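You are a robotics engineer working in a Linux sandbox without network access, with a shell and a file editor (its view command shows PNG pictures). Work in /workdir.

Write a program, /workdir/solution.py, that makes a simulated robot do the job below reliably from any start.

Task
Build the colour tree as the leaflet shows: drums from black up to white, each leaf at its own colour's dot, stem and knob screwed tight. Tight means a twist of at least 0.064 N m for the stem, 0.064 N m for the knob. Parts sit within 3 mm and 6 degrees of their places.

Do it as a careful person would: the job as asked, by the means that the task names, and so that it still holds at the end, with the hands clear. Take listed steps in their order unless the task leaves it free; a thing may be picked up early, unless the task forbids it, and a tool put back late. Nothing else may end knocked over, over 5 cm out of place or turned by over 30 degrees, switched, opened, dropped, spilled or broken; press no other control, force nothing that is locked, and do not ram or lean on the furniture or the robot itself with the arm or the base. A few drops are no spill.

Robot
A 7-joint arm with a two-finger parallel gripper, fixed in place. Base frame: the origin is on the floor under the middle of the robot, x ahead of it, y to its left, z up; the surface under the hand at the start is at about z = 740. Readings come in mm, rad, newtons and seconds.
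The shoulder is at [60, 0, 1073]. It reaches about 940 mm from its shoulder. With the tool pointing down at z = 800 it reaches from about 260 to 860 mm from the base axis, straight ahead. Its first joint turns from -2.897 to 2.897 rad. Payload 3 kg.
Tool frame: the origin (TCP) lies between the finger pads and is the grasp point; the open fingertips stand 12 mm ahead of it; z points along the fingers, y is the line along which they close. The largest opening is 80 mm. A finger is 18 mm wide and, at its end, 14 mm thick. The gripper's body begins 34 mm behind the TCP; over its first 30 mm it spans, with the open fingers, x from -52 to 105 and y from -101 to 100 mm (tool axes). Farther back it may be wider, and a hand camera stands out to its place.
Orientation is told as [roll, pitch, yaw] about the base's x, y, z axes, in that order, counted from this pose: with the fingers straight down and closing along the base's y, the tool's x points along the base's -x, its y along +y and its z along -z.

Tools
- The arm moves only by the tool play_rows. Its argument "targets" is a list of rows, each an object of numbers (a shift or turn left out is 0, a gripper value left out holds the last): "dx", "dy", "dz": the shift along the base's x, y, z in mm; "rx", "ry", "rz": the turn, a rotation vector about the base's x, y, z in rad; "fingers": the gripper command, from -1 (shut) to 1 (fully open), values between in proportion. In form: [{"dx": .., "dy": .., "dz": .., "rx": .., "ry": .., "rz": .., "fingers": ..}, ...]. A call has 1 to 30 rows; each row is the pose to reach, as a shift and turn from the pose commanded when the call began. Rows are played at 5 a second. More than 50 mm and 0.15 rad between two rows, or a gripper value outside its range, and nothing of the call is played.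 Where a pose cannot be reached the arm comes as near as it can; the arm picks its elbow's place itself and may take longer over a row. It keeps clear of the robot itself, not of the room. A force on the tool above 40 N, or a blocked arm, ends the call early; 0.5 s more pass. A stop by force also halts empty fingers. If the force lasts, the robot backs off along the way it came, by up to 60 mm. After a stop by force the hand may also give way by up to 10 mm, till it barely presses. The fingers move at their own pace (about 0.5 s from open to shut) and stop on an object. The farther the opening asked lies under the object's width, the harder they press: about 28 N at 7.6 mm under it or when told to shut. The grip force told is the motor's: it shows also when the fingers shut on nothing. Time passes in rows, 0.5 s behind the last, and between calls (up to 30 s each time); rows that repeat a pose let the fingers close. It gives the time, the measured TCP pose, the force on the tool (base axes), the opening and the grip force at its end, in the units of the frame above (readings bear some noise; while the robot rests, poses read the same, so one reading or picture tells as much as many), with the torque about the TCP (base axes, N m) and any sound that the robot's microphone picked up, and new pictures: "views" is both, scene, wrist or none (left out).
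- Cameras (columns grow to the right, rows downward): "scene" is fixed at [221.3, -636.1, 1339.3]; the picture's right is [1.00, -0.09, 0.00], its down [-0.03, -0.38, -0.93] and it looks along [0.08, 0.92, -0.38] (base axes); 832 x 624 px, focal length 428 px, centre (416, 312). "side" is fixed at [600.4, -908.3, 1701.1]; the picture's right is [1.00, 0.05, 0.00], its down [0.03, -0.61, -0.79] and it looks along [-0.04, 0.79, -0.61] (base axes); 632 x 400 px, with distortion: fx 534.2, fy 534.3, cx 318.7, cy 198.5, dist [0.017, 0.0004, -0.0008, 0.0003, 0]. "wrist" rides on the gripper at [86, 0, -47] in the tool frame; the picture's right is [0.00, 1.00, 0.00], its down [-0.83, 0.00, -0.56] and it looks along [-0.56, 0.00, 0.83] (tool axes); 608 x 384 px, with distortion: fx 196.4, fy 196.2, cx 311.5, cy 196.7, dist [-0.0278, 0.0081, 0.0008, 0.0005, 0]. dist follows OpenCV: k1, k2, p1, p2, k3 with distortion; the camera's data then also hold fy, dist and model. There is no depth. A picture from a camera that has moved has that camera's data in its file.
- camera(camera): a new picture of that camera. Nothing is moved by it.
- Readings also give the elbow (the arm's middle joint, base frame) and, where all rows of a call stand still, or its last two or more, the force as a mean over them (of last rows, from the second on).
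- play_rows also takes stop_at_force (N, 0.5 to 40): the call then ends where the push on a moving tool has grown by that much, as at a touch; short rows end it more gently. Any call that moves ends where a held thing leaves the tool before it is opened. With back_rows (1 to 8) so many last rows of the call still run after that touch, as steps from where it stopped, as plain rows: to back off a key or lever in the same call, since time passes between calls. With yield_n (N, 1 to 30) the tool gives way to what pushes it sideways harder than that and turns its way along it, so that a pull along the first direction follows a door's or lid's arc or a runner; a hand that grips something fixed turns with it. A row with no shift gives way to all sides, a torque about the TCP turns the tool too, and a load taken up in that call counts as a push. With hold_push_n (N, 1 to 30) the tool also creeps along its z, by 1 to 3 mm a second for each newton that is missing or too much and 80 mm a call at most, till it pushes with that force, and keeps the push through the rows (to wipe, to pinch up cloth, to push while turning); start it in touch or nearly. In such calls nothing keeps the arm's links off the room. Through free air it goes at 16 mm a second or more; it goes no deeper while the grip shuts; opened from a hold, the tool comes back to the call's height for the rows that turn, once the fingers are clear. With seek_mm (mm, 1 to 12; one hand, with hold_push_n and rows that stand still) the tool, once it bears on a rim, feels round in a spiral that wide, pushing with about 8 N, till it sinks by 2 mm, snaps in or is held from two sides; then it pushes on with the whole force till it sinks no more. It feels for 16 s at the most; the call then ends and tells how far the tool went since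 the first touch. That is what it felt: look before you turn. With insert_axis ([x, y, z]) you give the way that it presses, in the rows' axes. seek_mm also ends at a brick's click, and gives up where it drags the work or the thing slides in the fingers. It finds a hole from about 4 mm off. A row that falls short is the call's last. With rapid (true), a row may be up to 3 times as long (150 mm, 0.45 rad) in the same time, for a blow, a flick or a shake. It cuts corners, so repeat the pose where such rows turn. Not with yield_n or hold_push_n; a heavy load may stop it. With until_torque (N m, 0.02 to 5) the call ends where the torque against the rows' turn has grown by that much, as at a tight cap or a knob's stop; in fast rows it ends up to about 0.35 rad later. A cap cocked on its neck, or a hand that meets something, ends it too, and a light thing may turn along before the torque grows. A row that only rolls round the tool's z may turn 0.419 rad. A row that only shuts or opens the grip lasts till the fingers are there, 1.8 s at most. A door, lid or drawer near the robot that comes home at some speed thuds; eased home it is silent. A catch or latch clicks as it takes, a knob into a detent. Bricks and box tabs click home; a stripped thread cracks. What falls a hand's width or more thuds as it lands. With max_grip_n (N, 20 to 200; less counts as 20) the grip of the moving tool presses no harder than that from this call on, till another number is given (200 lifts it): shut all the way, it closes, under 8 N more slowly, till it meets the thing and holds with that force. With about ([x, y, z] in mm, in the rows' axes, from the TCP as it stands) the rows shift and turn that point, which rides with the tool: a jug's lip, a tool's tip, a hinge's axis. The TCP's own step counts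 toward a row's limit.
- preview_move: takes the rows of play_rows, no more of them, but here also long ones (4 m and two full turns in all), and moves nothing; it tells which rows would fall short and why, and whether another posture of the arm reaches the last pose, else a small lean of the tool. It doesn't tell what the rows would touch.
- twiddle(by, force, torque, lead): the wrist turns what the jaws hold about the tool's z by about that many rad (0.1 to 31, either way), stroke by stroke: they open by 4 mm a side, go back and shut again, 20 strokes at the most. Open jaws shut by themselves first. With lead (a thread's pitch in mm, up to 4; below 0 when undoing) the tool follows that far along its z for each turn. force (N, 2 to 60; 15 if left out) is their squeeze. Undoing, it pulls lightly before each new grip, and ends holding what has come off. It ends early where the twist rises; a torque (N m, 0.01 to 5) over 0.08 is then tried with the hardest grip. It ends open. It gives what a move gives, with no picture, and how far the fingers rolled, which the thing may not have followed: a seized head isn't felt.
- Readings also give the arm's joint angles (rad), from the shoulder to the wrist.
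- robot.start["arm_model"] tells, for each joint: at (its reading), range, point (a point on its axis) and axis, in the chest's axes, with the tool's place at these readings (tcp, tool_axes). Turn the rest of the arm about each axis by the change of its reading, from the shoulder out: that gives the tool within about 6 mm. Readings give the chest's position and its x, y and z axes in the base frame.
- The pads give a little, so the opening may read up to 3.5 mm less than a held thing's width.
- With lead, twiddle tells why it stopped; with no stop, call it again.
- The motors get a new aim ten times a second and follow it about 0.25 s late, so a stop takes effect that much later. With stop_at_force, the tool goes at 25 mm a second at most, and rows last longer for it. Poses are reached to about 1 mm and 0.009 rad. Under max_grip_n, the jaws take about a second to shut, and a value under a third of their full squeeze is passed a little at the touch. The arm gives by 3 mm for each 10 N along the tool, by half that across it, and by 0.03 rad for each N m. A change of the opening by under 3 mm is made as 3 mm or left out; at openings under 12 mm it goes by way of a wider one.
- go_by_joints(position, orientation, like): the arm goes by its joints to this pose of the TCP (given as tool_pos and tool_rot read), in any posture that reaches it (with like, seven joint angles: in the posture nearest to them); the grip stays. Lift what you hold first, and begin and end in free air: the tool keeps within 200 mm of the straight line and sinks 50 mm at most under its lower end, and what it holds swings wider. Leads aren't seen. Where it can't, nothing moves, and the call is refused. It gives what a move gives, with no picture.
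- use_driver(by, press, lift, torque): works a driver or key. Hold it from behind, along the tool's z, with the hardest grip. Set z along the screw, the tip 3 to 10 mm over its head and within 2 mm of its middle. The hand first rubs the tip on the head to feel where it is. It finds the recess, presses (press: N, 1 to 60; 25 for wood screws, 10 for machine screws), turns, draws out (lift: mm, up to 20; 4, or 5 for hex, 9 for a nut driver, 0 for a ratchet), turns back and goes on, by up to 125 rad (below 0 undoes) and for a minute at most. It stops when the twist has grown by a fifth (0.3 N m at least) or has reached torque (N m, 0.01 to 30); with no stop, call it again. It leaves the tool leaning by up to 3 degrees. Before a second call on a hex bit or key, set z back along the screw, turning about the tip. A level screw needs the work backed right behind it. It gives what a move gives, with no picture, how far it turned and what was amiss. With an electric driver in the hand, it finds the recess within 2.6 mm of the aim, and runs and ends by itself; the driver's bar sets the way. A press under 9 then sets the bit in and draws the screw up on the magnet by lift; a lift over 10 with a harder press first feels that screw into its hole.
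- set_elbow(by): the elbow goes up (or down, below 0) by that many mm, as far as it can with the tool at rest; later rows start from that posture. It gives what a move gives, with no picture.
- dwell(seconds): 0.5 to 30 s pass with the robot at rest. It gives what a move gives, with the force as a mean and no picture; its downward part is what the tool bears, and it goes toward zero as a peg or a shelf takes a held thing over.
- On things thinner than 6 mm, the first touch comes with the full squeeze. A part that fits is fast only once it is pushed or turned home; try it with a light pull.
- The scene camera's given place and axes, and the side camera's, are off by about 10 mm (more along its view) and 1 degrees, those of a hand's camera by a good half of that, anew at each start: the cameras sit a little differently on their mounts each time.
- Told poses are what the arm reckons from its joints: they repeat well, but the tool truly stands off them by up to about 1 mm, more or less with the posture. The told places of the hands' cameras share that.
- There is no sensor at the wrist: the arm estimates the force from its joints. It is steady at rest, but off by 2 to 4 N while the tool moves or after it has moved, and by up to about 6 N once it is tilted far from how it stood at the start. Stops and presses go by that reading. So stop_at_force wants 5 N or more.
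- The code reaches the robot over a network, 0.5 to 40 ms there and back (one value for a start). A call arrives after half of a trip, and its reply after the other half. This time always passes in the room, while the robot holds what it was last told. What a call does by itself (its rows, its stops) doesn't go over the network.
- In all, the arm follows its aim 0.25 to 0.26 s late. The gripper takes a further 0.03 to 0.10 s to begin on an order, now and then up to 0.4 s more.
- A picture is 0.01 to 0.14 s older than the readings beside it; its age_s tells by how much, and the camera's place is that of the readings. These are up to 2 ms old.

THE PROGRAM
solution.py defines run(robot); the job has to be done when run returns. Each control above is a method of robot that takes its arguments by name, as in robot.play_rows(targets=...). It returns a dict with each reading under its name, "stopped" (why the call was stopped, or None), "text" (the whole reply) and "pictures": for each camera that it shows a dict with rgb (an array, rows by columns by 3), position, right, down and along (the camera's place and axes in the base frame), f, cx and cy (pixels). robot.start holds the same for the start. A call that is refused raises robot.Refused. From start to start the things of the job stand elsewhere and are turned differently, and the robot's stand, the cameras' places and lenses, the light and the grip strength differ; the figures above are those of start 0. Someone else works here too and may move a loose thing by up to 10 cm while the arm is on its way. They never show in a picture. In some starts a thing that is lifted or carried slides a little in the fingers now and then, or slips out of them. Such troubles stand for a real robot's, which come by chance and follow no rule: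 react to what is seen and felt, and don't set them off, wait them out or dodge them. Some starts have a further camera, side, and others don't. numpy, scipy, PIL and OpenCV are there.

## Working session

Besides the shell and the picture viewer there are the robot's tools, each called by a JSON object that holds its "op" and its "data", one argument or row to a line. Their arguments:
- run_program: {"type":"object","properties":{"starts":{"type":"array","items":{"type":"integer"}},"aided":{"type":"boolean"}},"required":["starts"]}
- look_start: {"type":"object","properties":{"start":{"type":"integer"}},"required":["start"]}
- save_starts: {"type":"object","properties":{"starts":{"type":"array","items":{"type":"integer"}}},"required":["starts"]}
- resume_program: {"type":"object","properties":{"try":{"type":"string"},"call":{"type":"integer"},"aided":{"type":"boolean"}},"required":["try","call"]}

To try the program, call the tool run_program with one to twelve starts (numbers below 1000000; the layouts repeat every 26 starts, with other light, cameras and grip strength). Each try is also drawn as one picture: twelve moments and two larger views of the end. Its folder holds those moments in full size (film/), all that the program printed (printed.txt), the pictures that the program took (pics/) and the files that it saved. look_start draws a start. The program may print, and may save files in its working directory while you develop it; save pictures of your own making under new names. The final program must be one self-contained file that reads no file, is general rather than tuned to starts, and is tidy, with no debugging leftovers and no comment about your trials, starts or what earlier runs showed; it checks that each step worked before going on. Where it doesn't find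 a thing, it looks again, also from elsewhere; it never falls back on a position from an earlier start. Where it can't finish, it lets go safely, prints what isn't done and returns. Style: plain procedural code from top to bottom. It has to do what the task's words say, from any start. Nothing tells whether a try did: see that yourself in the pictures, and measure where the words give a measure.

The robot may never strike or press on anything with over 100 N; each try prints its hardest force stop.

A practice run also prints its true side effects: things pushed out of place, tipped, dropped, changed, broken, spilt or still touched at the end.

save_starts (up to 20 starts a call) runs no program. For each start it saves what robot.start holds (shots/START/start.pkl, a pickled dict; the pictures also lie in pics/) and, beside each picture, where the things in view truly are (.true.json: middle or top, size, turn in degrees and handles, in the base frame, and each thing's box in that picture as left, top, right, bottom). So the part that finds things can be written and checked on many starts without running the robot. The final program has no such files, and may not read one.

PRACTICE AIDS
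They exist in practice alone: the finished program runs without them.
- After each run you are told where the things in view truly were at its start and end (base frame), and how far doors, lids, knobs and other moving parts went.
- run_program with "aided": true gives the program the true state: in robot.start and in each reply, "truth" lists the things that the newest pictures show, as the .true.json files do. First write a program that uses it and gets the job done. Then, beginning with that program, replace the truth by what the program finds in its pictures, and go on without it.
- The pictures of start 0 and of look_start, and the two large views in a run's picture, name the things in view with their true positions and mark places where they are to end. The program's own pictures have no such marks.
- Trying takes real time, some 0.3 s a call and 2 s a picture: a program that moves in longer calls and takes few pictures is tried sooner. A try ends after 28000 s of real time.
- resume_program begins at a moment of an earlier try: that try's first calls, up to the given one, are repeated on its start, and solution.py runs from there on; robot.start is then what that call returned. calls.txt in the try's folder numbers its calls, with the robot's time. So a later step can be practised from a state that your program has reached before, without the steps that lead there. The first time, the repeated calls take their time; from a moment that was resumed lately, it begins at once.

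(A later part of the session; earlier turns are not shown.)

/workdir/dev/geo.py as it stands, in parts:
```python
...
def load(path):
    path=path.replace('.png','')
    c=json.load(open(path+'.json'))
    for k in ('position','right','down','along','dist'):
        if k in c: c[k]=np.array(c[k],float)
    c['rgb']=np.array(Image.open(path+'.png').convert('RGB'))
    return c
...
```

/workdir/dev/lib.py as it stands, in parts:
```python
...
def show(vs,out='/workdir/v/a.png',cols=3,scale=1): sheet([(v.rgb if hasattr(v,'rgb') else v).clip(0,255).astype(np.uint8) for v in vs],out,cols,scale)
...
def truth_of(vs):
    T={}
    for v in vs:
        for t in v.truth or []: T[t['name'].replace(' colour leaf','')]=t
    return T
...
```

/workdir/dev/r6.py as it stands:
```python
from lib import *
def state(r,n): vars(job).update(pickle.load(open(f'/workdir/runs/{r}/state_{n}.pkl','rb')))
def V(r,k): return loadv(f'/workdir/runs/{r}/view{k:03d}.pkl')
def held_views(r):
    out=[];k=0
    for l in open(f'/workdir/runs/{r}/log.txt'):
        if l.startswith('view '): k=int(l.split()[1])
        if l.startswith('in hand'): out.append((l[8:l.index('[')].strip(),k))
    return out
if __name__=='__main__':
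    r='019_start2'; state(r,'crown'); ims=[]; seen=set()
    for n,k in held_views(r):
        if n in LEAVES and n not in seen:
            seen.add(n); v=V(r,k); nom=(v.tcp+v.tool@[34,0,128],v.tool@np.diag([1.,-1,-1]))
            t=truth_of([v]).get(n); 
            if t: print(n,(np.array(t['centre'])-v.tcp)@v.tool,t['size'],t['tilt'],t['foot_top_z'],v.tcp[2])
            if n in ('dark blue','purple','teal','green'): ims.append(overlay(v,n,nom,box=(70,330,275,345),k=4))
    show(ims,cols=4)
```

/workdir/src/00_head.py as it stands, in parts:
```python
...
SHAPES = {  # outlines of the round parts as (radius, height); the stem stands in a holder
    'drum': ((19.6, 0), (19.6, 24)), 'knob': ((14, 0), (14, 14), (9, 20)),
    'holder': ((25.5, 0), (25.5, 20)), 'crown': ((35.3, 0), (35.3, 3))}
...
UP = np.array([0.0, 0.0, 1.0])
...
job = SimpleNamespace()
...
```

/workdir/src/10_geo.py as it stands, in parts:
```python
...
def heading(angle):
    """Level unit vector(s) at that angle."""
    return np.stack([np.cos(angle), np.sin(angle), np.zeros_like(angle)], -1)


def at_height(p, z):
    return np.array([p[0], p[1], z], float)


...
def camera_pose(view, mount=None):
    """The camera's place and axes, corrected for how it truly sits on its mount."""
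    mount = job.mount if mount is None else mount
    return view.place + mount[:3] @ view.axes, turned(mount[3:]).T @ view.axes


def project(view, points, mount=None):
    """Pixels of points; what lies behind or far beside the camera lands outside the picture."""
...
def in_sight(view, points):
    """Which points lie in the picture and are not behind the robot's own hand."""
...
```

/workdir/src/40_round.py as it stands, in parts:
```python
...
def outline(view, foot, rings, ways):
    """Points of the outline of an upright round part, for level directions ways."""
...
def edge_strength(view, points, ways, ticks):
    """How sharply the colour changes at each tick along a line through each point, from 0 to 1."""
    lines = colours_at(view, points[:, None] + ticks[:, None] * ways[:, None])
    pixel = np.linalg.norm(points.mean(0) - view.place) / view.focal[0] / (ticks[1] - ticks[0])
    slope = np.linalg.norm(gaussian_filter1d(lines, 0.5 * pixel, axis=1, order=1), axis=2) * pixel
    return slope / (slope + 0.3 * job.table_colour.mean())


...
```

View /workdir/runs/019_start2/film.png

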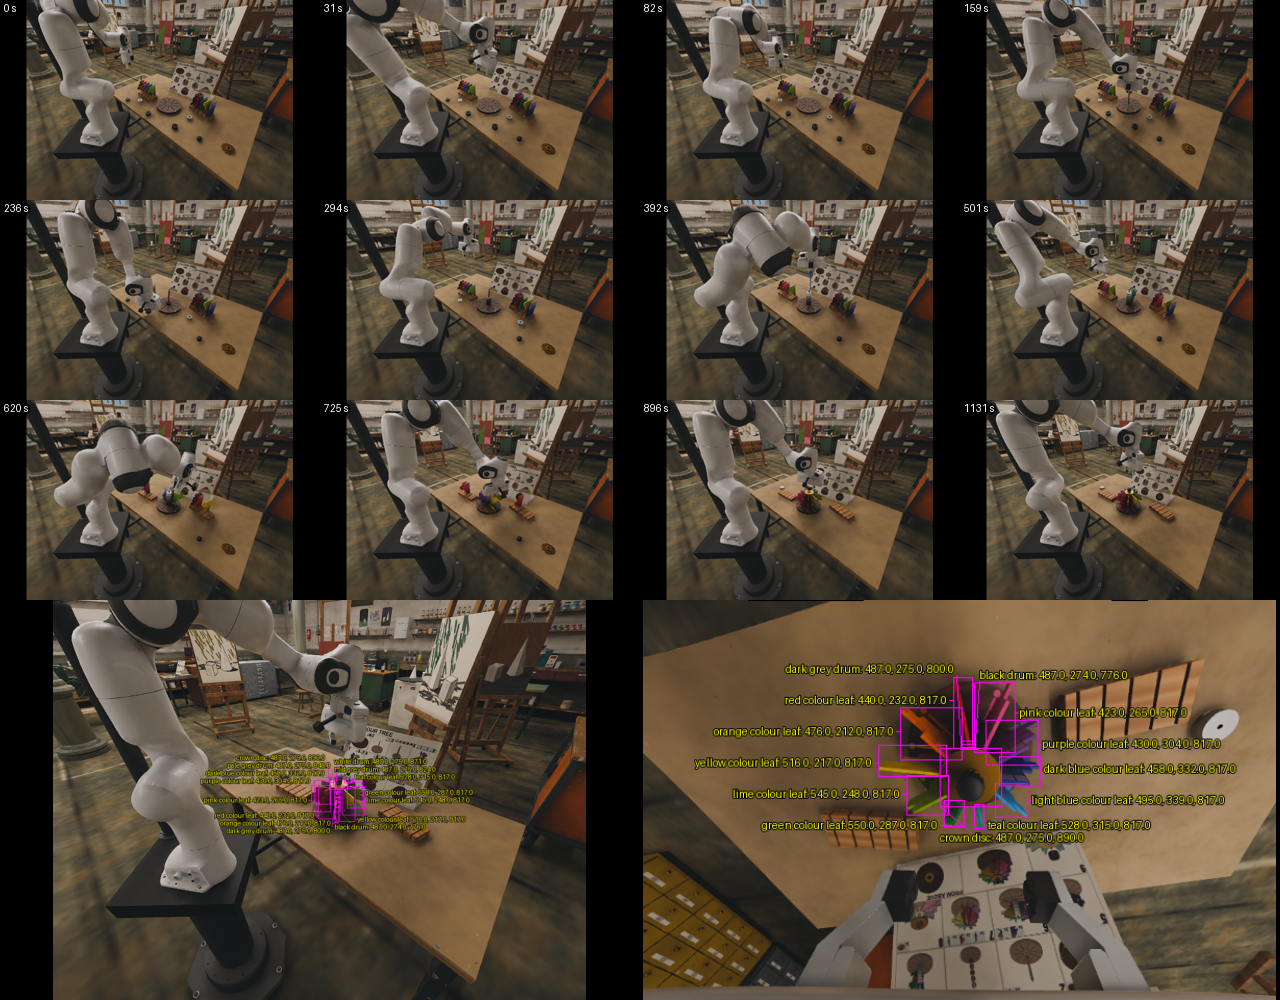

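```bash
cd /workdir && grep -v "^play\|^view\|^base\|^lengthwise\|^candidate\|^stock\|^attitude" runs/019_start2/log.txt | cut -c1-330 | tail -n +150; sed -n 1,12p runs/019_start2/calls.txt; grep -n "^play" runs/019_start2/log.txt | sed -n '150,200p' | cut -c1-200
```

```text
leaf pink [320.756 465.641  -2.323] [-0.238 -0.328 -6.271] 0.453 1.47 pink
in hand pink [ 34.455  -0.269 126.4  ] [ 0.4   -0.269 -1.5  ] [-0.001 -0.     0.   ] 0.552 3.447
probe pink 6.675 [-0.8, 0.0, 0.5]
seat pink 12.095 [-1.5, 0.7, 1.5] [ 0.003 -0.002]
===== red
leaf red [754.553 242.582  -2.616] [ 1.148 -0.027 -6.266] 0.497 2.293 red
in hand red [ 35.704   1.114 126.747] [ 1.775  1.114 -1.321] [-0.016 -0.005  0.   ] 0.415 2.336
probe red 6.494 [-1.8, 0.1, 0.8]
seat red 12.634 [-1.0, -0.4, 0.9] [ 0.003 -0.021]
===== orange
leaf orange [293.185 491.786  -2.323] [-0.376 -0.478 -6.271] 0.482 1.469 orange
in hand orange [ 35.934  -1.109 126.899] [ 1.8   -1.109 -1.5  ] [ 0.001 -0.    -0.   ] 0.462 3.2
probe orange 6.192 [-0.5, -0.4, -0.4]
seat orange 12.627 [0.2, -0.3, 1.9] [ 0.002 -0.   ]
===== crown
sight crown [ 800.332 -126.502  740.   ] [-0.9  0.2  0. ] 0.278
sight crown [ 801.532 -125.602  740.   ] [1.2 0.9 0. ] 0.246
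held crown [ 0.193 -0.    18.1  ] 26.6
in hand crown [ 0.476  0.012 18.1  ] [ 0.193 -0.    18.1  ] 0.252
felt crown 0 898.0 [0.1, -1.4, 0.5] True
felt crown 0 884.0 [0.6, 2.5, 0.4] True
===== knob
sight knob [651.832 -59.902 740.   ] [-0.4  0.1  0. ] 0.333
sight knob [654.332 -57.902 740.   ] [2.5 2.  0. ] 0.146
held knob [-0.262 -0.    16.201] 28.8
in hand knob [ 3.113 -1.747 16.204] [-0.262 -0.    16.201] 0.226
felt knob 0 909.799 [-0.5, -0.7, 1.7] True
felt knob 0 910.0 [-0.4, 0.1, 1.2] True
felt knob 0 910.001 [-1.5, -1.0, 4.0] True
in hand knob [ 3.164 -1.215 16.216] [-0.262 -0.    16.201] 0.206
felt knob 0 909.799 [-2.0, -2.0, 1.7] True
felt knob 0 909.8 [-1.2, -1.4, 1.8] True
felt knob 0 909.799 [-0.4, -0.2, 2.4] True
in hand knob [ 3.433 -1.346 16.183] [-0.262 -0.    16.201] 0.236
felt knob 1.5 909.901 [-0.3, -1.0, 0.1] True
felt knob 1.5 909.799 [-1.2, -1.1, 1.4] True
felt knob 1.5 909.7 [0.6, -0.8, 3.1] True
in hand knob [ 3.471 -1.492 16.204] [-0.262 -0.    16.201] 0.231
felt knob -1.5 909.9 [-0.3, -1.1, 1.5] True
felt knob -1.5 909.6 [0.1, -2.6, 2.7] True
felt knob -1.5 909.798 [-0.8, -2.5, 3.1] True
in hand knob [ 3.257 -1.247 16.217] [-0.262 -0.    16.201] 0.226
felt knob 3 909.8 [-0.8, 0.5, -0.5] True
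felt knob 3 906.001 [-1.1, 1.0, 1.7] True
felt knob 3 906.099 [-1.0, 4.7, 1.8] True
in hand knob [ 2.986 -1.123 16.205] [-0.262 -0.    16.201] 0.2
felt knob -3 910.0 [-0.7, -1.8, 3.2] True
felt knob -3 909.9 [-2.4, -2.0, 1.6] True
felt knob -3 909.899 [-2.4, -0.3, 2.3] True
in hand knob [ 3.483 -1.242 16.198] [-0.262 -0.    16.201] 0.213
felt knob 5 906.099 [-0.2, 0.2, 2.8] True
felt knob 5 906.6 [-1.9, -1.4, 1.4] True
felt knob 5 905.899 [-1.3, -0.4, 0.1] True
twiddle | time_s: 1031.5; tool_pos: [487.2, 274.6, 919.4]; ft_force: [-0.6, -0.9, 0.5]; mean force: [-0.57, -0.89, 0.39]; wrist_torque: [0.06, -0.1, 0.01]; opening: 44.8; grip_force: 0.2; fingers rolled: 17.977; strokes: 7
twiddle | time_s: 1090.9; tool_pos: [487.2, 274.3, 916.9]; ft_force: [-0.8, 0.0, 1.6]; mean force: [-0.94, 0.14, 1.54]; wrist_torque: [-0.03, -0.14, 0.1]; opening: 44.5; grip_force: 0.0; fingers rolled: 15.708; strokes: 6
twiddle | time_s: 1123.6; tool_pos: [487.5, 274.3, 915.3]; ft_force: [1.2, -0.7, 0.8]; mean force: [1.37, -0.66, 0.81]; wrist_torque: [-0.02, 0.1, 0.09]; opening: 44.2; grip_force: 0.0; fingers rolled: 4.102; strokes: 4; stopped: the twist at the wrist rose to the torque asked for
1 1.0 s play_rows
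2 4.1 s play_rows
3 10.7 s play_rows
4 13.4 s play_rows
5 16.0 s play_rows
6 18.5 s play_rows
7 21.3 s play_rows
8 22.4 s play_rows
9 25.4 s play_rows
10 30.5 s play_rows
11 32.5 s play_rows
12 34.6 s play_rows
357:play [ 749.   -34.  1075.5] [-0.049  0.119  0.   ] err [-0.161  0.013  0.5  ] F [-0.5, -0.3, 1.3] 79.8  t 473.8
359:play [ 590.3 -180.8 1074.3] [-0.328  0.119 -0.002] err [ 0.392  0.3   -0.7  ] F [-0.8, 0.4, 0.7] 79.8  t 476.0
361:play [ 498.7   31.  1075.5] [ 0.068  0.119 -0.002] err [-0.201 -0.076  0.5  ] F [-1.3, -0.5, 2.1] 79.8  t 478.1
367:play [243.1 493.7 954.8] [0.806 0.003 0.004] err [ 0.499 -0.313 -0.2  ] F [-1.3, 0.5, 0.6] 79.8  t 500.8
368:play [242.5 493.5 915. ] [ 0.806 -0.003 -0.003] err [-0.101 -0.513  0.   ] F [0.0, 0.2, 0.2] 30.2  t 502.7
372:play [242.5 492.5 896.8] [0.822 0.003 0.004] err [ 0.012 -0.509  0.8  ] F [-0.1, -0.9, -1.3] 20.2  t 504.1
373:play [242.8 493.1 873.4] [ 0.822 -0.003 -0.004] err [ 0.312  0.091 -0.6  ] F [-0.9, -0.4, 0.3] 20.2  t 506.0
374:play [242.1 492.9 901.9] [ 0.822 -0.003 -0.004] err [-0.388 -0.109 -0.1  ] F [0.2, 0.6, 0.8] 3.4  t 508.4
375:play [ 242.5  492.6 1016.5] [ 0.822 -0.001 -0.004] err [ 0.4 -0.3 -0.4] F [-0.7, 0.8, -1.7] 3.4  t 510.1
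376:play [ 242.3  492.6 1026. ] [ 0.822 -0.001 -0.005] err [-0.2    0.    -0.494] F [-0.1, -0.1, -1.1] 3.4  t 510.9
377:play [ 553.2  285.  1026.3] [ 3.292 -0.002 -0.002] err [-0.061  0.26  -0.194] F [-1.4, -1.4, -0.2] 3.4  t 515.6
380:play [553.2 284.8 951.7] [ 3.29  -0.002 -0.004] err [-0.442  0.242  0.206] F [-1.9, -2.0, -0.3] 3.4  t 517.4
385:play [567.  286.7 907.2] [ 3.292 -0.155 -0.02 ] err [0.946 0.528 0.91 ] F [0.4, 1.0, 2.5] 3.4  t 519.0
386:play [557.2 285.2 897.2] [ 3.292 -0.157 -0.02 ] err [-0.153  0.343 -0.09 ] F [-0.9, -0.5, 1.6] 3.4  t 520.5
387:play [557.  285.3 891.7] [ 3.292 -0.157 -0.018] err [-0.353  0.443 -0.09 ] F [-1.5, -0.9, -0.3] 3.4  t 523.6
388:play [557.  284.7 888. ] [ 3.292 -0.157 -0.016] err [-0.353 -0.157  0.21 ] F [-1.8, 0.6, -0.1] 3.4  t 524.9
390:play [540.3 282.1 878. ] [ 3.29  -0.005 -0.012] err [ 0.212 -0.149  4.962] F [-2.9, 0.8, 0.7] 3.4 stopped in row 14: the force on the tool changed by as much as was asked; the commanded pose now l
392:play [540.3 282.  897.6] [ 3.288 -0.005 -0.012] err [ 0.  -0.1 -0.4] F [-1.4, 0.1, 0.6] 13.4  t 530.3
393:play [539.4 282.2 955.5] [ 3.29  -0.004 -0.012] err [-0.9  0.2  0.5] F [0.1, 0.2, 0.7] 13.4  t 531.2
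395:play [779.3 125.5 954.8] [0.504 0.    0.003] err [ 0.206 -0.953 -0.2  ] F [0.4, -0.7, 0.8] 13.4  t 536.2
396:play [779.1 127.  915.2] [ 0.506  0.005 -0.004] err [0.006 0.547 0.2  ] F [-1.0, 0.9, 1.7] 30.5  t 537.3
400:play [782.6 126.8 896.1] [ 0.52  -0.004 -0.004] err [0.524 0.367 0.1  ] F [1.0, -0.6, 0.6] 20.4  t 538.7
401:play [781.9 126.5 873.9] [ 0.52  -0.004 -0.004] err [-0.176  0.067 -0.1  ] F [-0.8, -1.8, -0.6] 20.4  t 540.6
402:play [781.7 126.2 901.4] [0.52  0.004 0.002] err [-0.376 -0.233 -0.6  ] F [-0.9, -0.4, -1.0] 3.4  t 543.0
403:play [ 781.4  126.1 1016.4] [0.52  0.004 0.002] err [-0.3 -0.1  0. ] F [-1.3, 1.1, -0.6] 3.4  t 545.0
404:play [ 781.3  126.5 1027.2] [0.52  0.004 0.002] err [-0.1    0.4   -0.034] F [-0.3, -0.4, 0.3] 3.4  t 545.9
405:play [ 458.   334.4 1027.2] [-1.103  0.    -0.003] err [-0.072 -0.007 -0.034] F [-1.4, -0.7, 1.2] 3.4  t 549.6
408:play [458.2 334.7 952.5] [-1.103  0.    -0.003] err [ 0.116 -0.055  0.266] F [-0.7, 0.3, 0.4] 3.4  t 551.4
413:play [453.  343.5 905.5] [-1.107 -0.167  0.005] err [ 0.546 -0.802 -0.155] F [-0.2, -0.9, -0.4] 3.4  t 553.0
414:play [455.5 337.6 897.2] [-1.114 -0.161  0.   ] err [-0.877  1.175  0.545] F [-1.8, 4.3, 0.6] 3.4  t 554.3
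415:play [455.6 336.7 890.5] [-1.112 -0.162 -0.   ] err [-0.777  0.275 -0.655] F [-0.6, 2.6, 0.3] 3.4  t 557.5
416:play [456.2 337.  888. ] [-1.105 -0.162  0.   ] err [-0.177  0.575  0.845] F [-1.8, 3.1, 2.5] 3.4  t 558.8
418:play [460.6 330.2 889.4] [-1.107 -0.098 -0.005] err [-3.516  9.314 17.078] F [-1.6, -0.3, 0.1] 3.4 stopped in row 8: the force on the tool changed by as much as was asked; the commanded pose now l
420:play [460.7 330.4 907.3] [-1.107 -0.096 -0.005] err [ 0.1  0.2 -0.1] F [-1.1, 0.8, 0.7] 3.4  t 562.2
421:play [459.4 329.3 948.5] [-1.107 -0.023  0.004] err [-0.258 -0.537 -0.822] F [-1.5, -0.3, 1.7] 3.4  t 563.7
426:play [454.3 341.2 905.1] [-1.108 -0.195  0.005] err [0.528 0.372 0.68 ] F [-0.1, -0.9, 0.6] 3.4  t 565.2
427:play [457.9 333.2 895.8] [-1.107 -0.185  0.012] err [-0.338  1.319  0.38 ] F [-1.2, 2.5, 2.1] 3.4  t 566.8
428:play [457.4 332.5 889.5] [-1.105 -0.195  0.009] err [-0.838  0.619 -0.42 ] F [-2.5, 1.1, 1.1] 3.4  t 569.9
429:play [457.1 332.3 888.9] [-1.105 -0.197  0.012] err [-1.138  0.419  2.98 ] F [-3.3, 1.0, 0.6] 3.4 stopped in row 4: the force on the tool changed by as much as was asked; the commanded pose now li
431:play [458.  331.9 906.6] [-1.114 -0.206  0.009] err [ 0.9 -0.4 -0.3] F [-0.5, 1.7, -0.2] 3.4  t 572.7
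432:play [462.2 325.2 946.5] [-1.112 -0.061  0.003] err [ 1.312 -1.372 -1.052] F [-1.8, -0.2, 1.0] 3.4  t 574.2
437:play [453.9 340.6 906. ] [-1.11  -0.284  0.004] err [ 0.351 -1.     0.058] F [-0.3, -0.8, -0.3] 3.4  t 576.0
438:play [457.4 335.7 897.7] [-1.107 -0.279  0.   ] err [0.276 1.257 0.758] F [-2.4, 3.1, 1.4] 3.4  t 577.4
439:play [457.4 334.  891.4] [-1.107 -0.283 -0.002] err [ 0.276 -0.443 -0.042] F [-1.1, 2.2, 2.2] 3.4  t 580.5
440:play [457.2 334.8 887.9] [-1.108 -0.288  0.   ] err [0.076 0.357 0.458] F [0.0, 0.3, 2.9] 3.4  t 581.8
442:play [459.  331.8 889.4] [-1.105 -0.244 -0.002] err [-6.244 13.612 17.219] F [-0.5, 0.3, 4.9] 3.4 stopped in row 6: the force on the tool changed by as much as was asked; the commanded pose now li
444:play [458.4 332.  904.9] [-1.103 -0.23  -0.003] err [-0.6  0.2 -2.5] F [-0.6, 0.6, 0.3] 3.4  t 584.9
445:play [460.8 326.6 947.7] [-1.11  -0.126  0.002] err [ 0.025 -0.534 -1.481] F [-0.5, -0.3, 1.1] 3.4  t 586.4
450:play [451.  346.7 906. ] [-1.114 -0.293  0.002] err [ 0.106 -0.336 -1.103] F [-1.1, 0.2, 0.5] 3.4  t 588.0
451:play [455.4 337.4 897.6] [-1.114 -0.292  0.001] err [-0.398  0.21  -0.503] F [-0.7, 0.6, 0.4] 3.4  t 589.6
452:play [455.5 337.3 891.9] [-1.104 -0.297  0.002] err [-0.298  0.11  -0.703] F [-0.5, -1.0, 0.1] 3.4  t 592.7
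```

```bash
cd /workdir && python3 -c "
import pickle,json
s=pickle.load(open('shots/0/start.pkl','rb'))
print(s.keys()); print(json.dumps(s['arm_model'],default=str)[:2500]); print(s['text'][:1500])"
```

```text
dict_keys(['stopped', 'text', 'time_s', 'tool_pos', 'tool_rot', 'ft_force', 'wrist_torque', 'opening', 'grip_force', 'joint angles', 'elbow', 'chest position', 'chest axes', 'pictures', 'arm_model'])
{"at": [0.54803, -0.33126, 0.03037, 2.45201, 0.01169, 1.02032, 0.57072], "range": [[-2.86234, 2.86234], [-1.72788, 1.72788], [-2.86234, 2.86234], [0.10472, 3.03687], [-2.86234, 2.86234], [-0.57596, 3.12414], [-3.64774, 2.07694]], "point": [[60.0, 0.0, 0.0], [60.0, 0.0, 0.0], [-27.7, -53.5, 298.8], [37.5, -10.8, 325.6], [348.8, 190.2, 195.2], [348.8, 190.2, 195.2], [422.9, 237.7, 88.3]], "axis": [[0.0, 0.0, 1.0], [-0.521, 0.8535, 0.0], [-0.2776, -0.1695, 0.9456], [-0.5453, 0.8382, -0.0099], [0.7174, 0.4606, -0.5227], [-0.5402, 0.8415, 0.0001], [0.0003, 0.0003, -1.0]], "slides": [false, false, false, false, false, false, false], "tcp": [422.9, 237.8, -11.7], "tool_axes": [[-1.0, 0.0, -0.0003], [0.0, 1.0, 0.0003], [0.0003, 0.0003, -1.0]]}
time_s: 0.0
tool_pos: [422.9, 237.8, 1061.3]
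tool_rot: [0.0, 0.0, 0.0]
ft_force: [0.0, 0.0, 0.0]
wrist_torque: [0.0, 0.0, 0.0]
opening: 80.2
grip_force: 0.0
joint angles: [0.548, -0.332, 0.03, 2.452, 0.012, 1.021, 0.571]
elbow: [38.0, -10.9, 1399.0]
chest position: [0.1, -0.0, 1072.9]
chest axes: [[1.0, 0.0, 0.0], [0.0, 1.0, 0.0], [0.0, 0.0, 1.0]]
```

```bash
cd /workdir && python3 - <<'E'
import json,glob,numpy as np
for s in range(26):
    T={}
    for f in glob.glob(f'shots/{s}/pics/*.true.json')+glob.glob(f'shots/{s}/*.true.json'):
        d=json.load(open(f))
        for t in (d if isinstance(d,list) else d.get('things',d)): T[t['name']]=t
    if s==0:
        for k,t in T.items(): print(k,{a:b for a,b in t.items() if a not in('name','box')})
E
ls shots/0 shots/0/pics; ls dev/*.npy; sed -n 1,40p dev/geo.py
```

```text
red colour leaf {'centre': [773.0, 121.0, 813.0], 'size': [85.0, 4.0, 133.0], 'yaw': -143.0, 'tilt': 0, 'foot_top_z': [746.0, 879.0]}
orange colour leaf {'centre': [426.0, 558.0, 813.0], 'size': [85.0, 4.0, 133.0], 'yaw': -152.0, 'tilt': 0, 'foot_top_z': [746.0, 879.0]}
yellow colour leaf {'centre': [819.0, 60.0, 813.0], 'size': [85.0, 4.0, 133.0], 'yaw': -143.0, 'tilt': 0, 'foot_top_z': [746.0, 879.0]}
lime colour leaf {'centre': [480.0, 458.0, 813.0], 'size': [85.0, 4.0, 133.0], 'yaw': -152.0, 'tilt': 0, 'foot_top_z': [746.0, 879.0]}
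green colour leaf {'centre': [408.0, 592.0, 813.0], 'size': [85.0, 4.0, 133.0], 'yaw': -152.0, 'tilt': 0, 'foot_top_z': [746.0, 879.0]}
teal colour leaf {'centre': [803.0, 95.0, 813.0], 'size': [68.0, 4.0, 133.0], 'yaw': -143.0, 'tilt': 0, 'foot_top_z': [746.0, 879.0]}
light blue colour leaf {'centre': [462.0, 491.0, 813.0], 'size': [85.0, 4.0, 133.0], 'yaw': -152.0, 'tilt': 0, 'foot_top_z': [746.0, 879.0]}
dark blue colour leaf {'centre': [842.0, 30.0, 813.0], 'size': [85.0, 4.0, 133.0], 'yaw': -143.0, 'tilt': 0, 'foot_top_z': [746.0, 879.0]}
purple colour leaf {'centre': [750.0, 151.0, 813.0], 'size': [85.0, 4.0, 133.0], 'yaw': -143.0, 'tilt': 0, 'foot_top_z': [746.0, 879.0]}
pink colour leaf {'centre': [444.0, 525.0, 813.0], 'size': [85.0, 4.0, 133.0], 'yaw': -152.0, 'tilt': 0, 'foot_top_z': [746.0, 879.0]}
black drum {'centre': [708.0, 22.0, 752.0], 'size': [40.0, 38.0, 24.0], 'yaw': 30.0, 'tilt': 0, 'foot_top_z': [740.0, 764.0]}
dark grey drum {'centre': [358.0, 266.0, 752.0], 'size': [40.0, 38.0, 24.0], 'yaw': 98.0, 'tilt': 0, 'foot_top_z': [740.0, 764.0]}
mid grey drum {'centre': [198.0, 544.0, 752.0], 'size': [40.0, 38.0, 24.0], 'yaw': 73.0, 'tilt': 0, 'foot_top_z': [740.0, 764.0]}
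pale grey drum {'centre': [604.0, 108.0, 752.0], 'size': [40.0, 38.0, 24.0], 'yaw': -38.0, 'tilt': 0, 'foot_top_z': [740.0, 764.0]}
white drum {'centre': [214.0, 369.0, 752.0], 'size': [40.0, 38.0, 24.0], 'yaw': -86.0, 'tilt': 0, 'foot_top_z': [740.0, 764.0]}
crown disc {'centre': [930.0, -105.0, 747.0], 'size': [72.0, 68.0, 14.0], 'yaw': 153.0, 'tilt': 0, 'foot_top_z': [740.0, 754.0]}
shots/0:
pics
start.pkl

shots/0/pics:
000_scene.json
000_scene.png
000_scene.true.json
000_side.json
000_side.png
000_side.true.json
000_wrist.json
000_wrist.png
000_wrist.true.json
dev/cal_s0.npy
import numpy as np, cv2, json, pickle, glob
from PIL import Image
def load(path):
    path=path.replace('.png','')
    c=json.load(open(path+'.json'))
    for k in ('position','right','down','along','dist'):
        if k in c: c[k]=np.array(c[k],float)
    c['rgb']=np.array(Image.open(path+'.png').convert('RGB'))
    return c
def axes(c): return np.array([c['right'],c['down'],c['along']],float)
def project(c,P):
    q=(np.asarray(P,float)-c['position'])@axes(c).T
    x=q[...,0]/q[...,2]; y=q[...,1]/q[...,2]
    k1,k2,p1,p2,k3=c.get('dist',np.zeros(5))
    r=x*x+y*y; g=1+r*(k1+r*(k2+r*k3))
    xd=x*g+2*p1*x*y+p2*(r+2*x*x); yd=y*g+p1*(r+2*y*y)+2*p2*x*y
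    return np.stack([c['cx']+c['f']*xd,c['cy']+c.get('fy',c['f'])*yd],-1)
def rays(c,uv):
    uv=np.asarray(uv,float)
    xd=(uv[...,0]-c['cx'])/c['f']; yd=(uv[...,1]-c['cy'])/c.get('fy',c['f'])
    k1,k2,p1,p2,k3=c.get('dist',np.zeros(5))
    x,y=xd.copy(),yd.copy()
    for _ in range(12):
        r=x*x+y*y; g=1+r*(k1+r*(k2+r*k3))
        x,y=(xd-2*p1*x*y-p2*(r+2*x*x))/g,(yd-p1*(r+2*y*y)-2*p2*x*y)/g
    return np.stack([x,y,np.ones_like(x)],-1)@axes(c)
def onplane(c,uv,z):
    d=rays(c,uv); t=(z-c['position'][2])/d[...,2]
    return c['position']+d*t[...,None]
def ortho(c,z,x0,x1,y0,y1,res=1.0):
    X,Y=np.meshgrid(np.arange(x0,x1,res),np.arange(y1,y0,-res))
    uv=project(c,np.stack([X,Y,np.full_like(X,z)],-1)).astype(np.float32)
    return cv2.remap(c['rgb'],uv[...,0],uv[...,1],cv2.INTER_CUBIC)
def truth(s):
    T={}
    for f in glob.glob(f'/workdir/shots/{s}/pics/*.true.json'):
        for t in json.load(open(f))['things']: T[t['name']]=t
    return T
def sheet(files,out,cols=3,scale=1,gamma=1):
    ims=[Image.open(f).convert('RGB') if isinstance(f,str) else Image.fromarray(f) for f in files]
```

```bash
cd /workdir/dev && grep -n "^view\|^sight\|^=====\|^in hand" ../runs/019_start2/log.txt | tail -32 | cut -c1-100; grep "^base" ../runs/019_start2/log.txt | awk '{print $(NF-2),$(NF-1)}' | tr '\n' ';'
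```

```text
638:===== orange
641:view 88
650:view 89
653:view 90
656:in hand orange [ 35.934  -1.109 126.899] [ 1.8   -1.109 -1.5  ] [ 0.001 -0.    -0.   ] 0.462 3.2
666:===== crown
669:view 91
670:sight crown [ 800.332 -126.502  740.   ] [-0.9  0.2  0. ] 0.278
672:view 92
673:sight crown [ 801.532 -125.602  740.   ] [1.2 0.9 0. ] 0.246
682:view 93
684:in hand crown [ 0.476  0.012 18.1  ] [ 0.193 -0.    18.1  ] 0.252
693:===== knob
696:view 94
697:sight knob [651.832 -59.902 740.   ] [-0.4  0.1  0. ] 0.333
699:view 95
700:sight knob [654.332 -57.902 740.   ] [2.5 2.  0. ] 0.146
709:view 96
711:in hand knob [ 3.113 -1.747 16.204] [-0.262 -0.    16.201] 0.226
722:view 97
724:in hand knob [ 3.164 -1.215 16.216] [-0.262 -0.    16.201] 0.206
735:view 98
737:in hand knob [ 3.433 -1.346 16.183] [-0.262 -0.    16.201] 0.236
748:view 99
750:in hand knob [ 3.471 -1.492 16.204] [-0.262 -0.    16.201] 0.231
761:view 100
763:in hand knob [ 3.257 -1.247 16.217] [-0.262 -0.    16.201] 0.226
774:view 101
776:in hand knob [ 2.986 -1.123 16.205] [-0.262 -0.    16.201] 0.2
787:view 102
789:in hand knob [ 3.483 -1.242 16.198] [-0.262 -0.    16.201] 0.213
807:view 103
10 10;10 10;10 10;10 10;10 10;6 6;9 9;9 9;9 9;7 7;7 7;8 7;7 7;7 5;7 6;7 6;8 6;8 7;7 7;7 7;7 6;7 7;7 7;7 7;7 7;6 5;6 6;7 6;5 5;6 6;5 4;4 4;5 3;4 3;3 3;3 3;3 3;3 3;3 3;3 3;
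```

```bash
cd /workdir/dev && cat > r7.py <<'E'
from r6 import *
r='019_start2'; state(r,'knob')
ims=[]
def crop(v,p,half=60,k=4,rings=None,foot=None):
    uv=project(v,p); im=cv2.resize((255*(v.rgb/255)**0.6).astype(np.uint8),None,fx=k,fy=k,interpolation=cv2.INTER_CUBIC)
    if rings is not None:
        for q in (project(v,outline(v,foot,rings,heading(np.arange(20)*np.pi/10)))+0.5)*k-0.5: cv2.circle(im,tuple(q.round().astype(int)),1,(0,255,0),-1)
    im=cv2.copyMakeBorder(im,half*k,half*k,half*k,half*k,cv2.BORDER_CONSTANT)
    u,w=(uv*k).astype(int); return im[w:w+2*half*k,u:u+2*half*k]
if __name__=='__main__':
    f=np.array([651.6,-60.2,740])
    for k in (94,95): ims.append(crop(V(r,k),f+10*UP,rings=SHAPES['knob'],foot=f))
    v=V(r,96); f=v.tcp+v.tool@[3.2,-1.3,16.2]; ims.append(crop(v,f+10*UP,rings=SHAPES['knob'],foot=f))
    v=V(r,92); f=np.array([801.5,-125.6,740]); ims.append(crop(v,f,80,3,rings=SHAPES['crown'],foot=f))
    v=V(r,93); f=v.tcp+v.tool@[0.4,0,18.1]; ims.append(crop(v,f,120,2,rings=SHAPES['crown'],foot=f))
    v=V(r,103); ims.append(crop(v,at_height(job.base,900),60,4))
    show(ims,cols=3)
E
python3 r7.py
```

```text
(no output)
```

View /workdir/v/a.png

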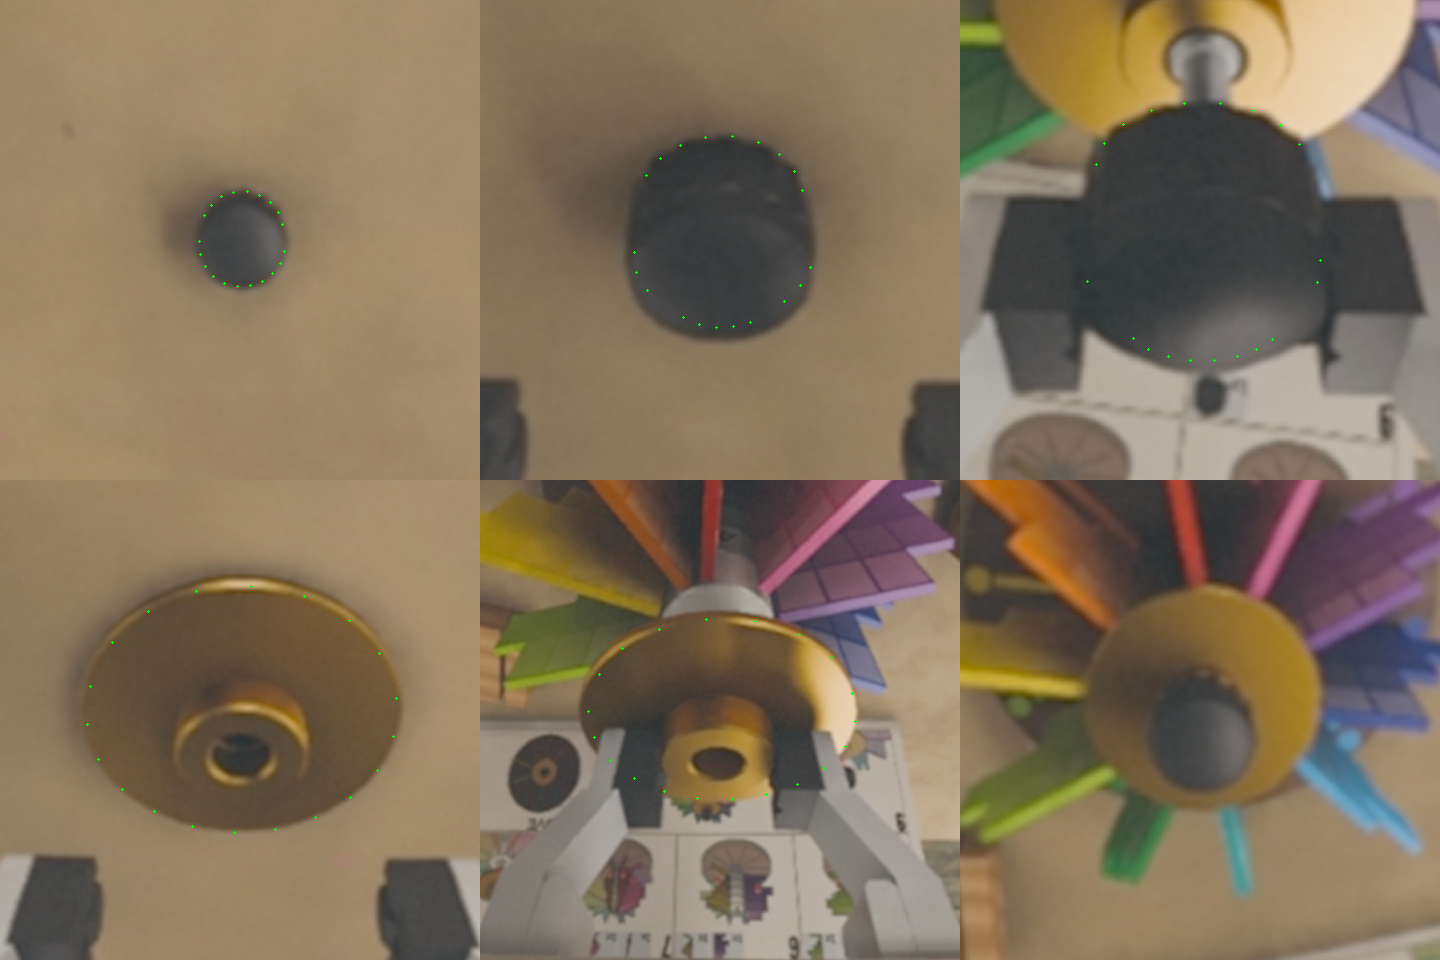

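```bash
cd /workdir/dev && cat > r8.py <<'E'
from r7 import *
from scipy.optimize import minimize
def edges(v,foot,rings,n=60):
    ways=heading(np.arange(n)*2*np.pi/n); P=outline(v,foot,rings,ways); ok=in_sight(v,P)
    ticks=np.arange(-4,4,0.1); S=edge_strength(v,P,ways,ticks)
    return ticks[S.argmax(1)],ok&(S.max(1)>0.2)
def fit(items,mk,x0):
    x=np.array(x0,float)
    for it in range(5):
        obs=[]
        for v,fi in items:
            ways=heading(np.arange(60)*2*np.pi/60); rings,feet=mk(x); P=outline(v,feet[fi],rings,ways)
            d,ok=edges(v,feet[fi],rings); obs.append((v,fi,ways[ok],(P+d[:,None]*ways)[ok]))
        def res(x):
            rings,feet=mk(x); out=[]
            for v,fi,ways,Q in obs:
                eye=camera_pose(v)[0]; P=outline(v,feet[fi],rings,ways)
                P=eye+(P-eye)*((Q[:,2]-eye[2])/(P[:,2]-eye[2]))[:,None]
                out.append(((P-Q)*ways).sum(1))
            return np.concatenate(out+[0.03*(x-x0)])
        f=least_squares(res,x,loss='soft_l1',f_scale=0.2); x=f.x
    print(x,np.abs(f.fun).mean()); return x
v=V(r,96)
x=fit([(V(r,94),0),(V(r,95),0),(v,1)],lambda x:([(x[0],0),(x[1],x[2]),(x[3],x[4]),(x[5],x[6])],[np.array([x[7],x[8],740]),v.tcp+v.tool@[x[9],x[10],16.2]]),[14,15,15,13,19,8,23,651.6,-60.2,3,-1])
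v=V(r,93)
x=fit([(V(r,91),0),(V(r,92),0),(v,1)],lambda x:([(x[0],0),(x[0],x[1])],[np.array([x[2],x[3],740]),v.tcp+v.tool@[x[4],x[5],18.1]]),[36,3,801,-126,0,0])
L=[l for l in open(f'/workdir/runs/{r}/log.txt')]
k=0
for l in L:
    if l.startswith('view '): k=int(l.split()[1])
    if l.startswith('sight') and 'drum' in l: print(k,l.strip()[:70])
E
python3 r8.py
```

```text
[ 13.881  15.351  13.401  13.829  19.152   6.857  23.21  651.178 -60.638   3.564  -1.031] 0.3164324303143112
[  35.344    4.4    799.835 -126.539    2.046   -1.176] 0.5655290707089147
19 sight black drum [512.761  36.373 740.   ] [0.2 0.  0. ] 0.438
20 sight black drum [512.861  36.373 740.   ] [0.1 0.  0. ] 0.425
22 sight dark grey drum [322.361 176.773 740.   ] [ 0.1 -0.1  0. ] 0.368
23 sight dark grey drum [322.761 176.773 740.   ] [0.4 0.  0. ] 0.381
25 sight mid grey drum [115.861 382.773 740.   ] [-1.9  5.4  0. ] 0.205
26 sight mid grey drum [118.161 376.773 740.   ] [ 2.3 -6.   0. ] 0.276
28 sight pale grey drum [632.261 121.573 740.   ] [0.2 0.2 0. ] 0.315
29 sight pale grey drum [630.061 116.773 740.   ] [-2.2 -4.8  0. ] 0.006
39 sight pale grey drum [696.586  65.955 740.   ] [ 0.2 -0.3  0. ] 0.379
40 sight pale grey drum [696.186  65.955 740.   ] [-0.4  0.   0. ] 0.317
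42 sight white drum [237.186 347.955 740.   ] [-0.2 -0.7  0. ] 0.53
43 sight white drum [237.486 348.455 740.   ] [0.3 0.5 0. ] 0.481
```

```bash
cd /workdir/dev && cat > r9.py <<'E'
from r7 import *
ims=[]
for k,n in ((25,'mid grey drum'),(26,'mid grey drum'),(27,'mid grey drum'),(43,'white drum'),(44,'white drum'),(41,'pale grey drum')):
    v=V(r,k); t=truth_of([v]).get(n); print(k,t and t['centre'],v.tcp)
    f=np.array(t['centre'])-12*UP
    ims.append(crop(v,f+12*UP,60 if k==25 else 120,4 if k==25 else 2,rings=SHAPES['drum'],foot=f))
show(ims,cols=3)
E
python3 r9.py
```

```text
25 [117.0, 377.0, 752.0] [117.5 377.7 955.3]
26 [117.0, 377.0, 752.0] [116.2 382.6 797.7]
27 [489.0, 276.0, 934.0] [488.4 274.6 944.1]
43 [236.0, 348.0, 752.0] [237.4 348.  798.2]
44 [488.0, 274.0, 935.0] [488.9 274.6 945. ]
41 [487.0, 274.0, 935.0] [487.9 274.8 945.4]
```

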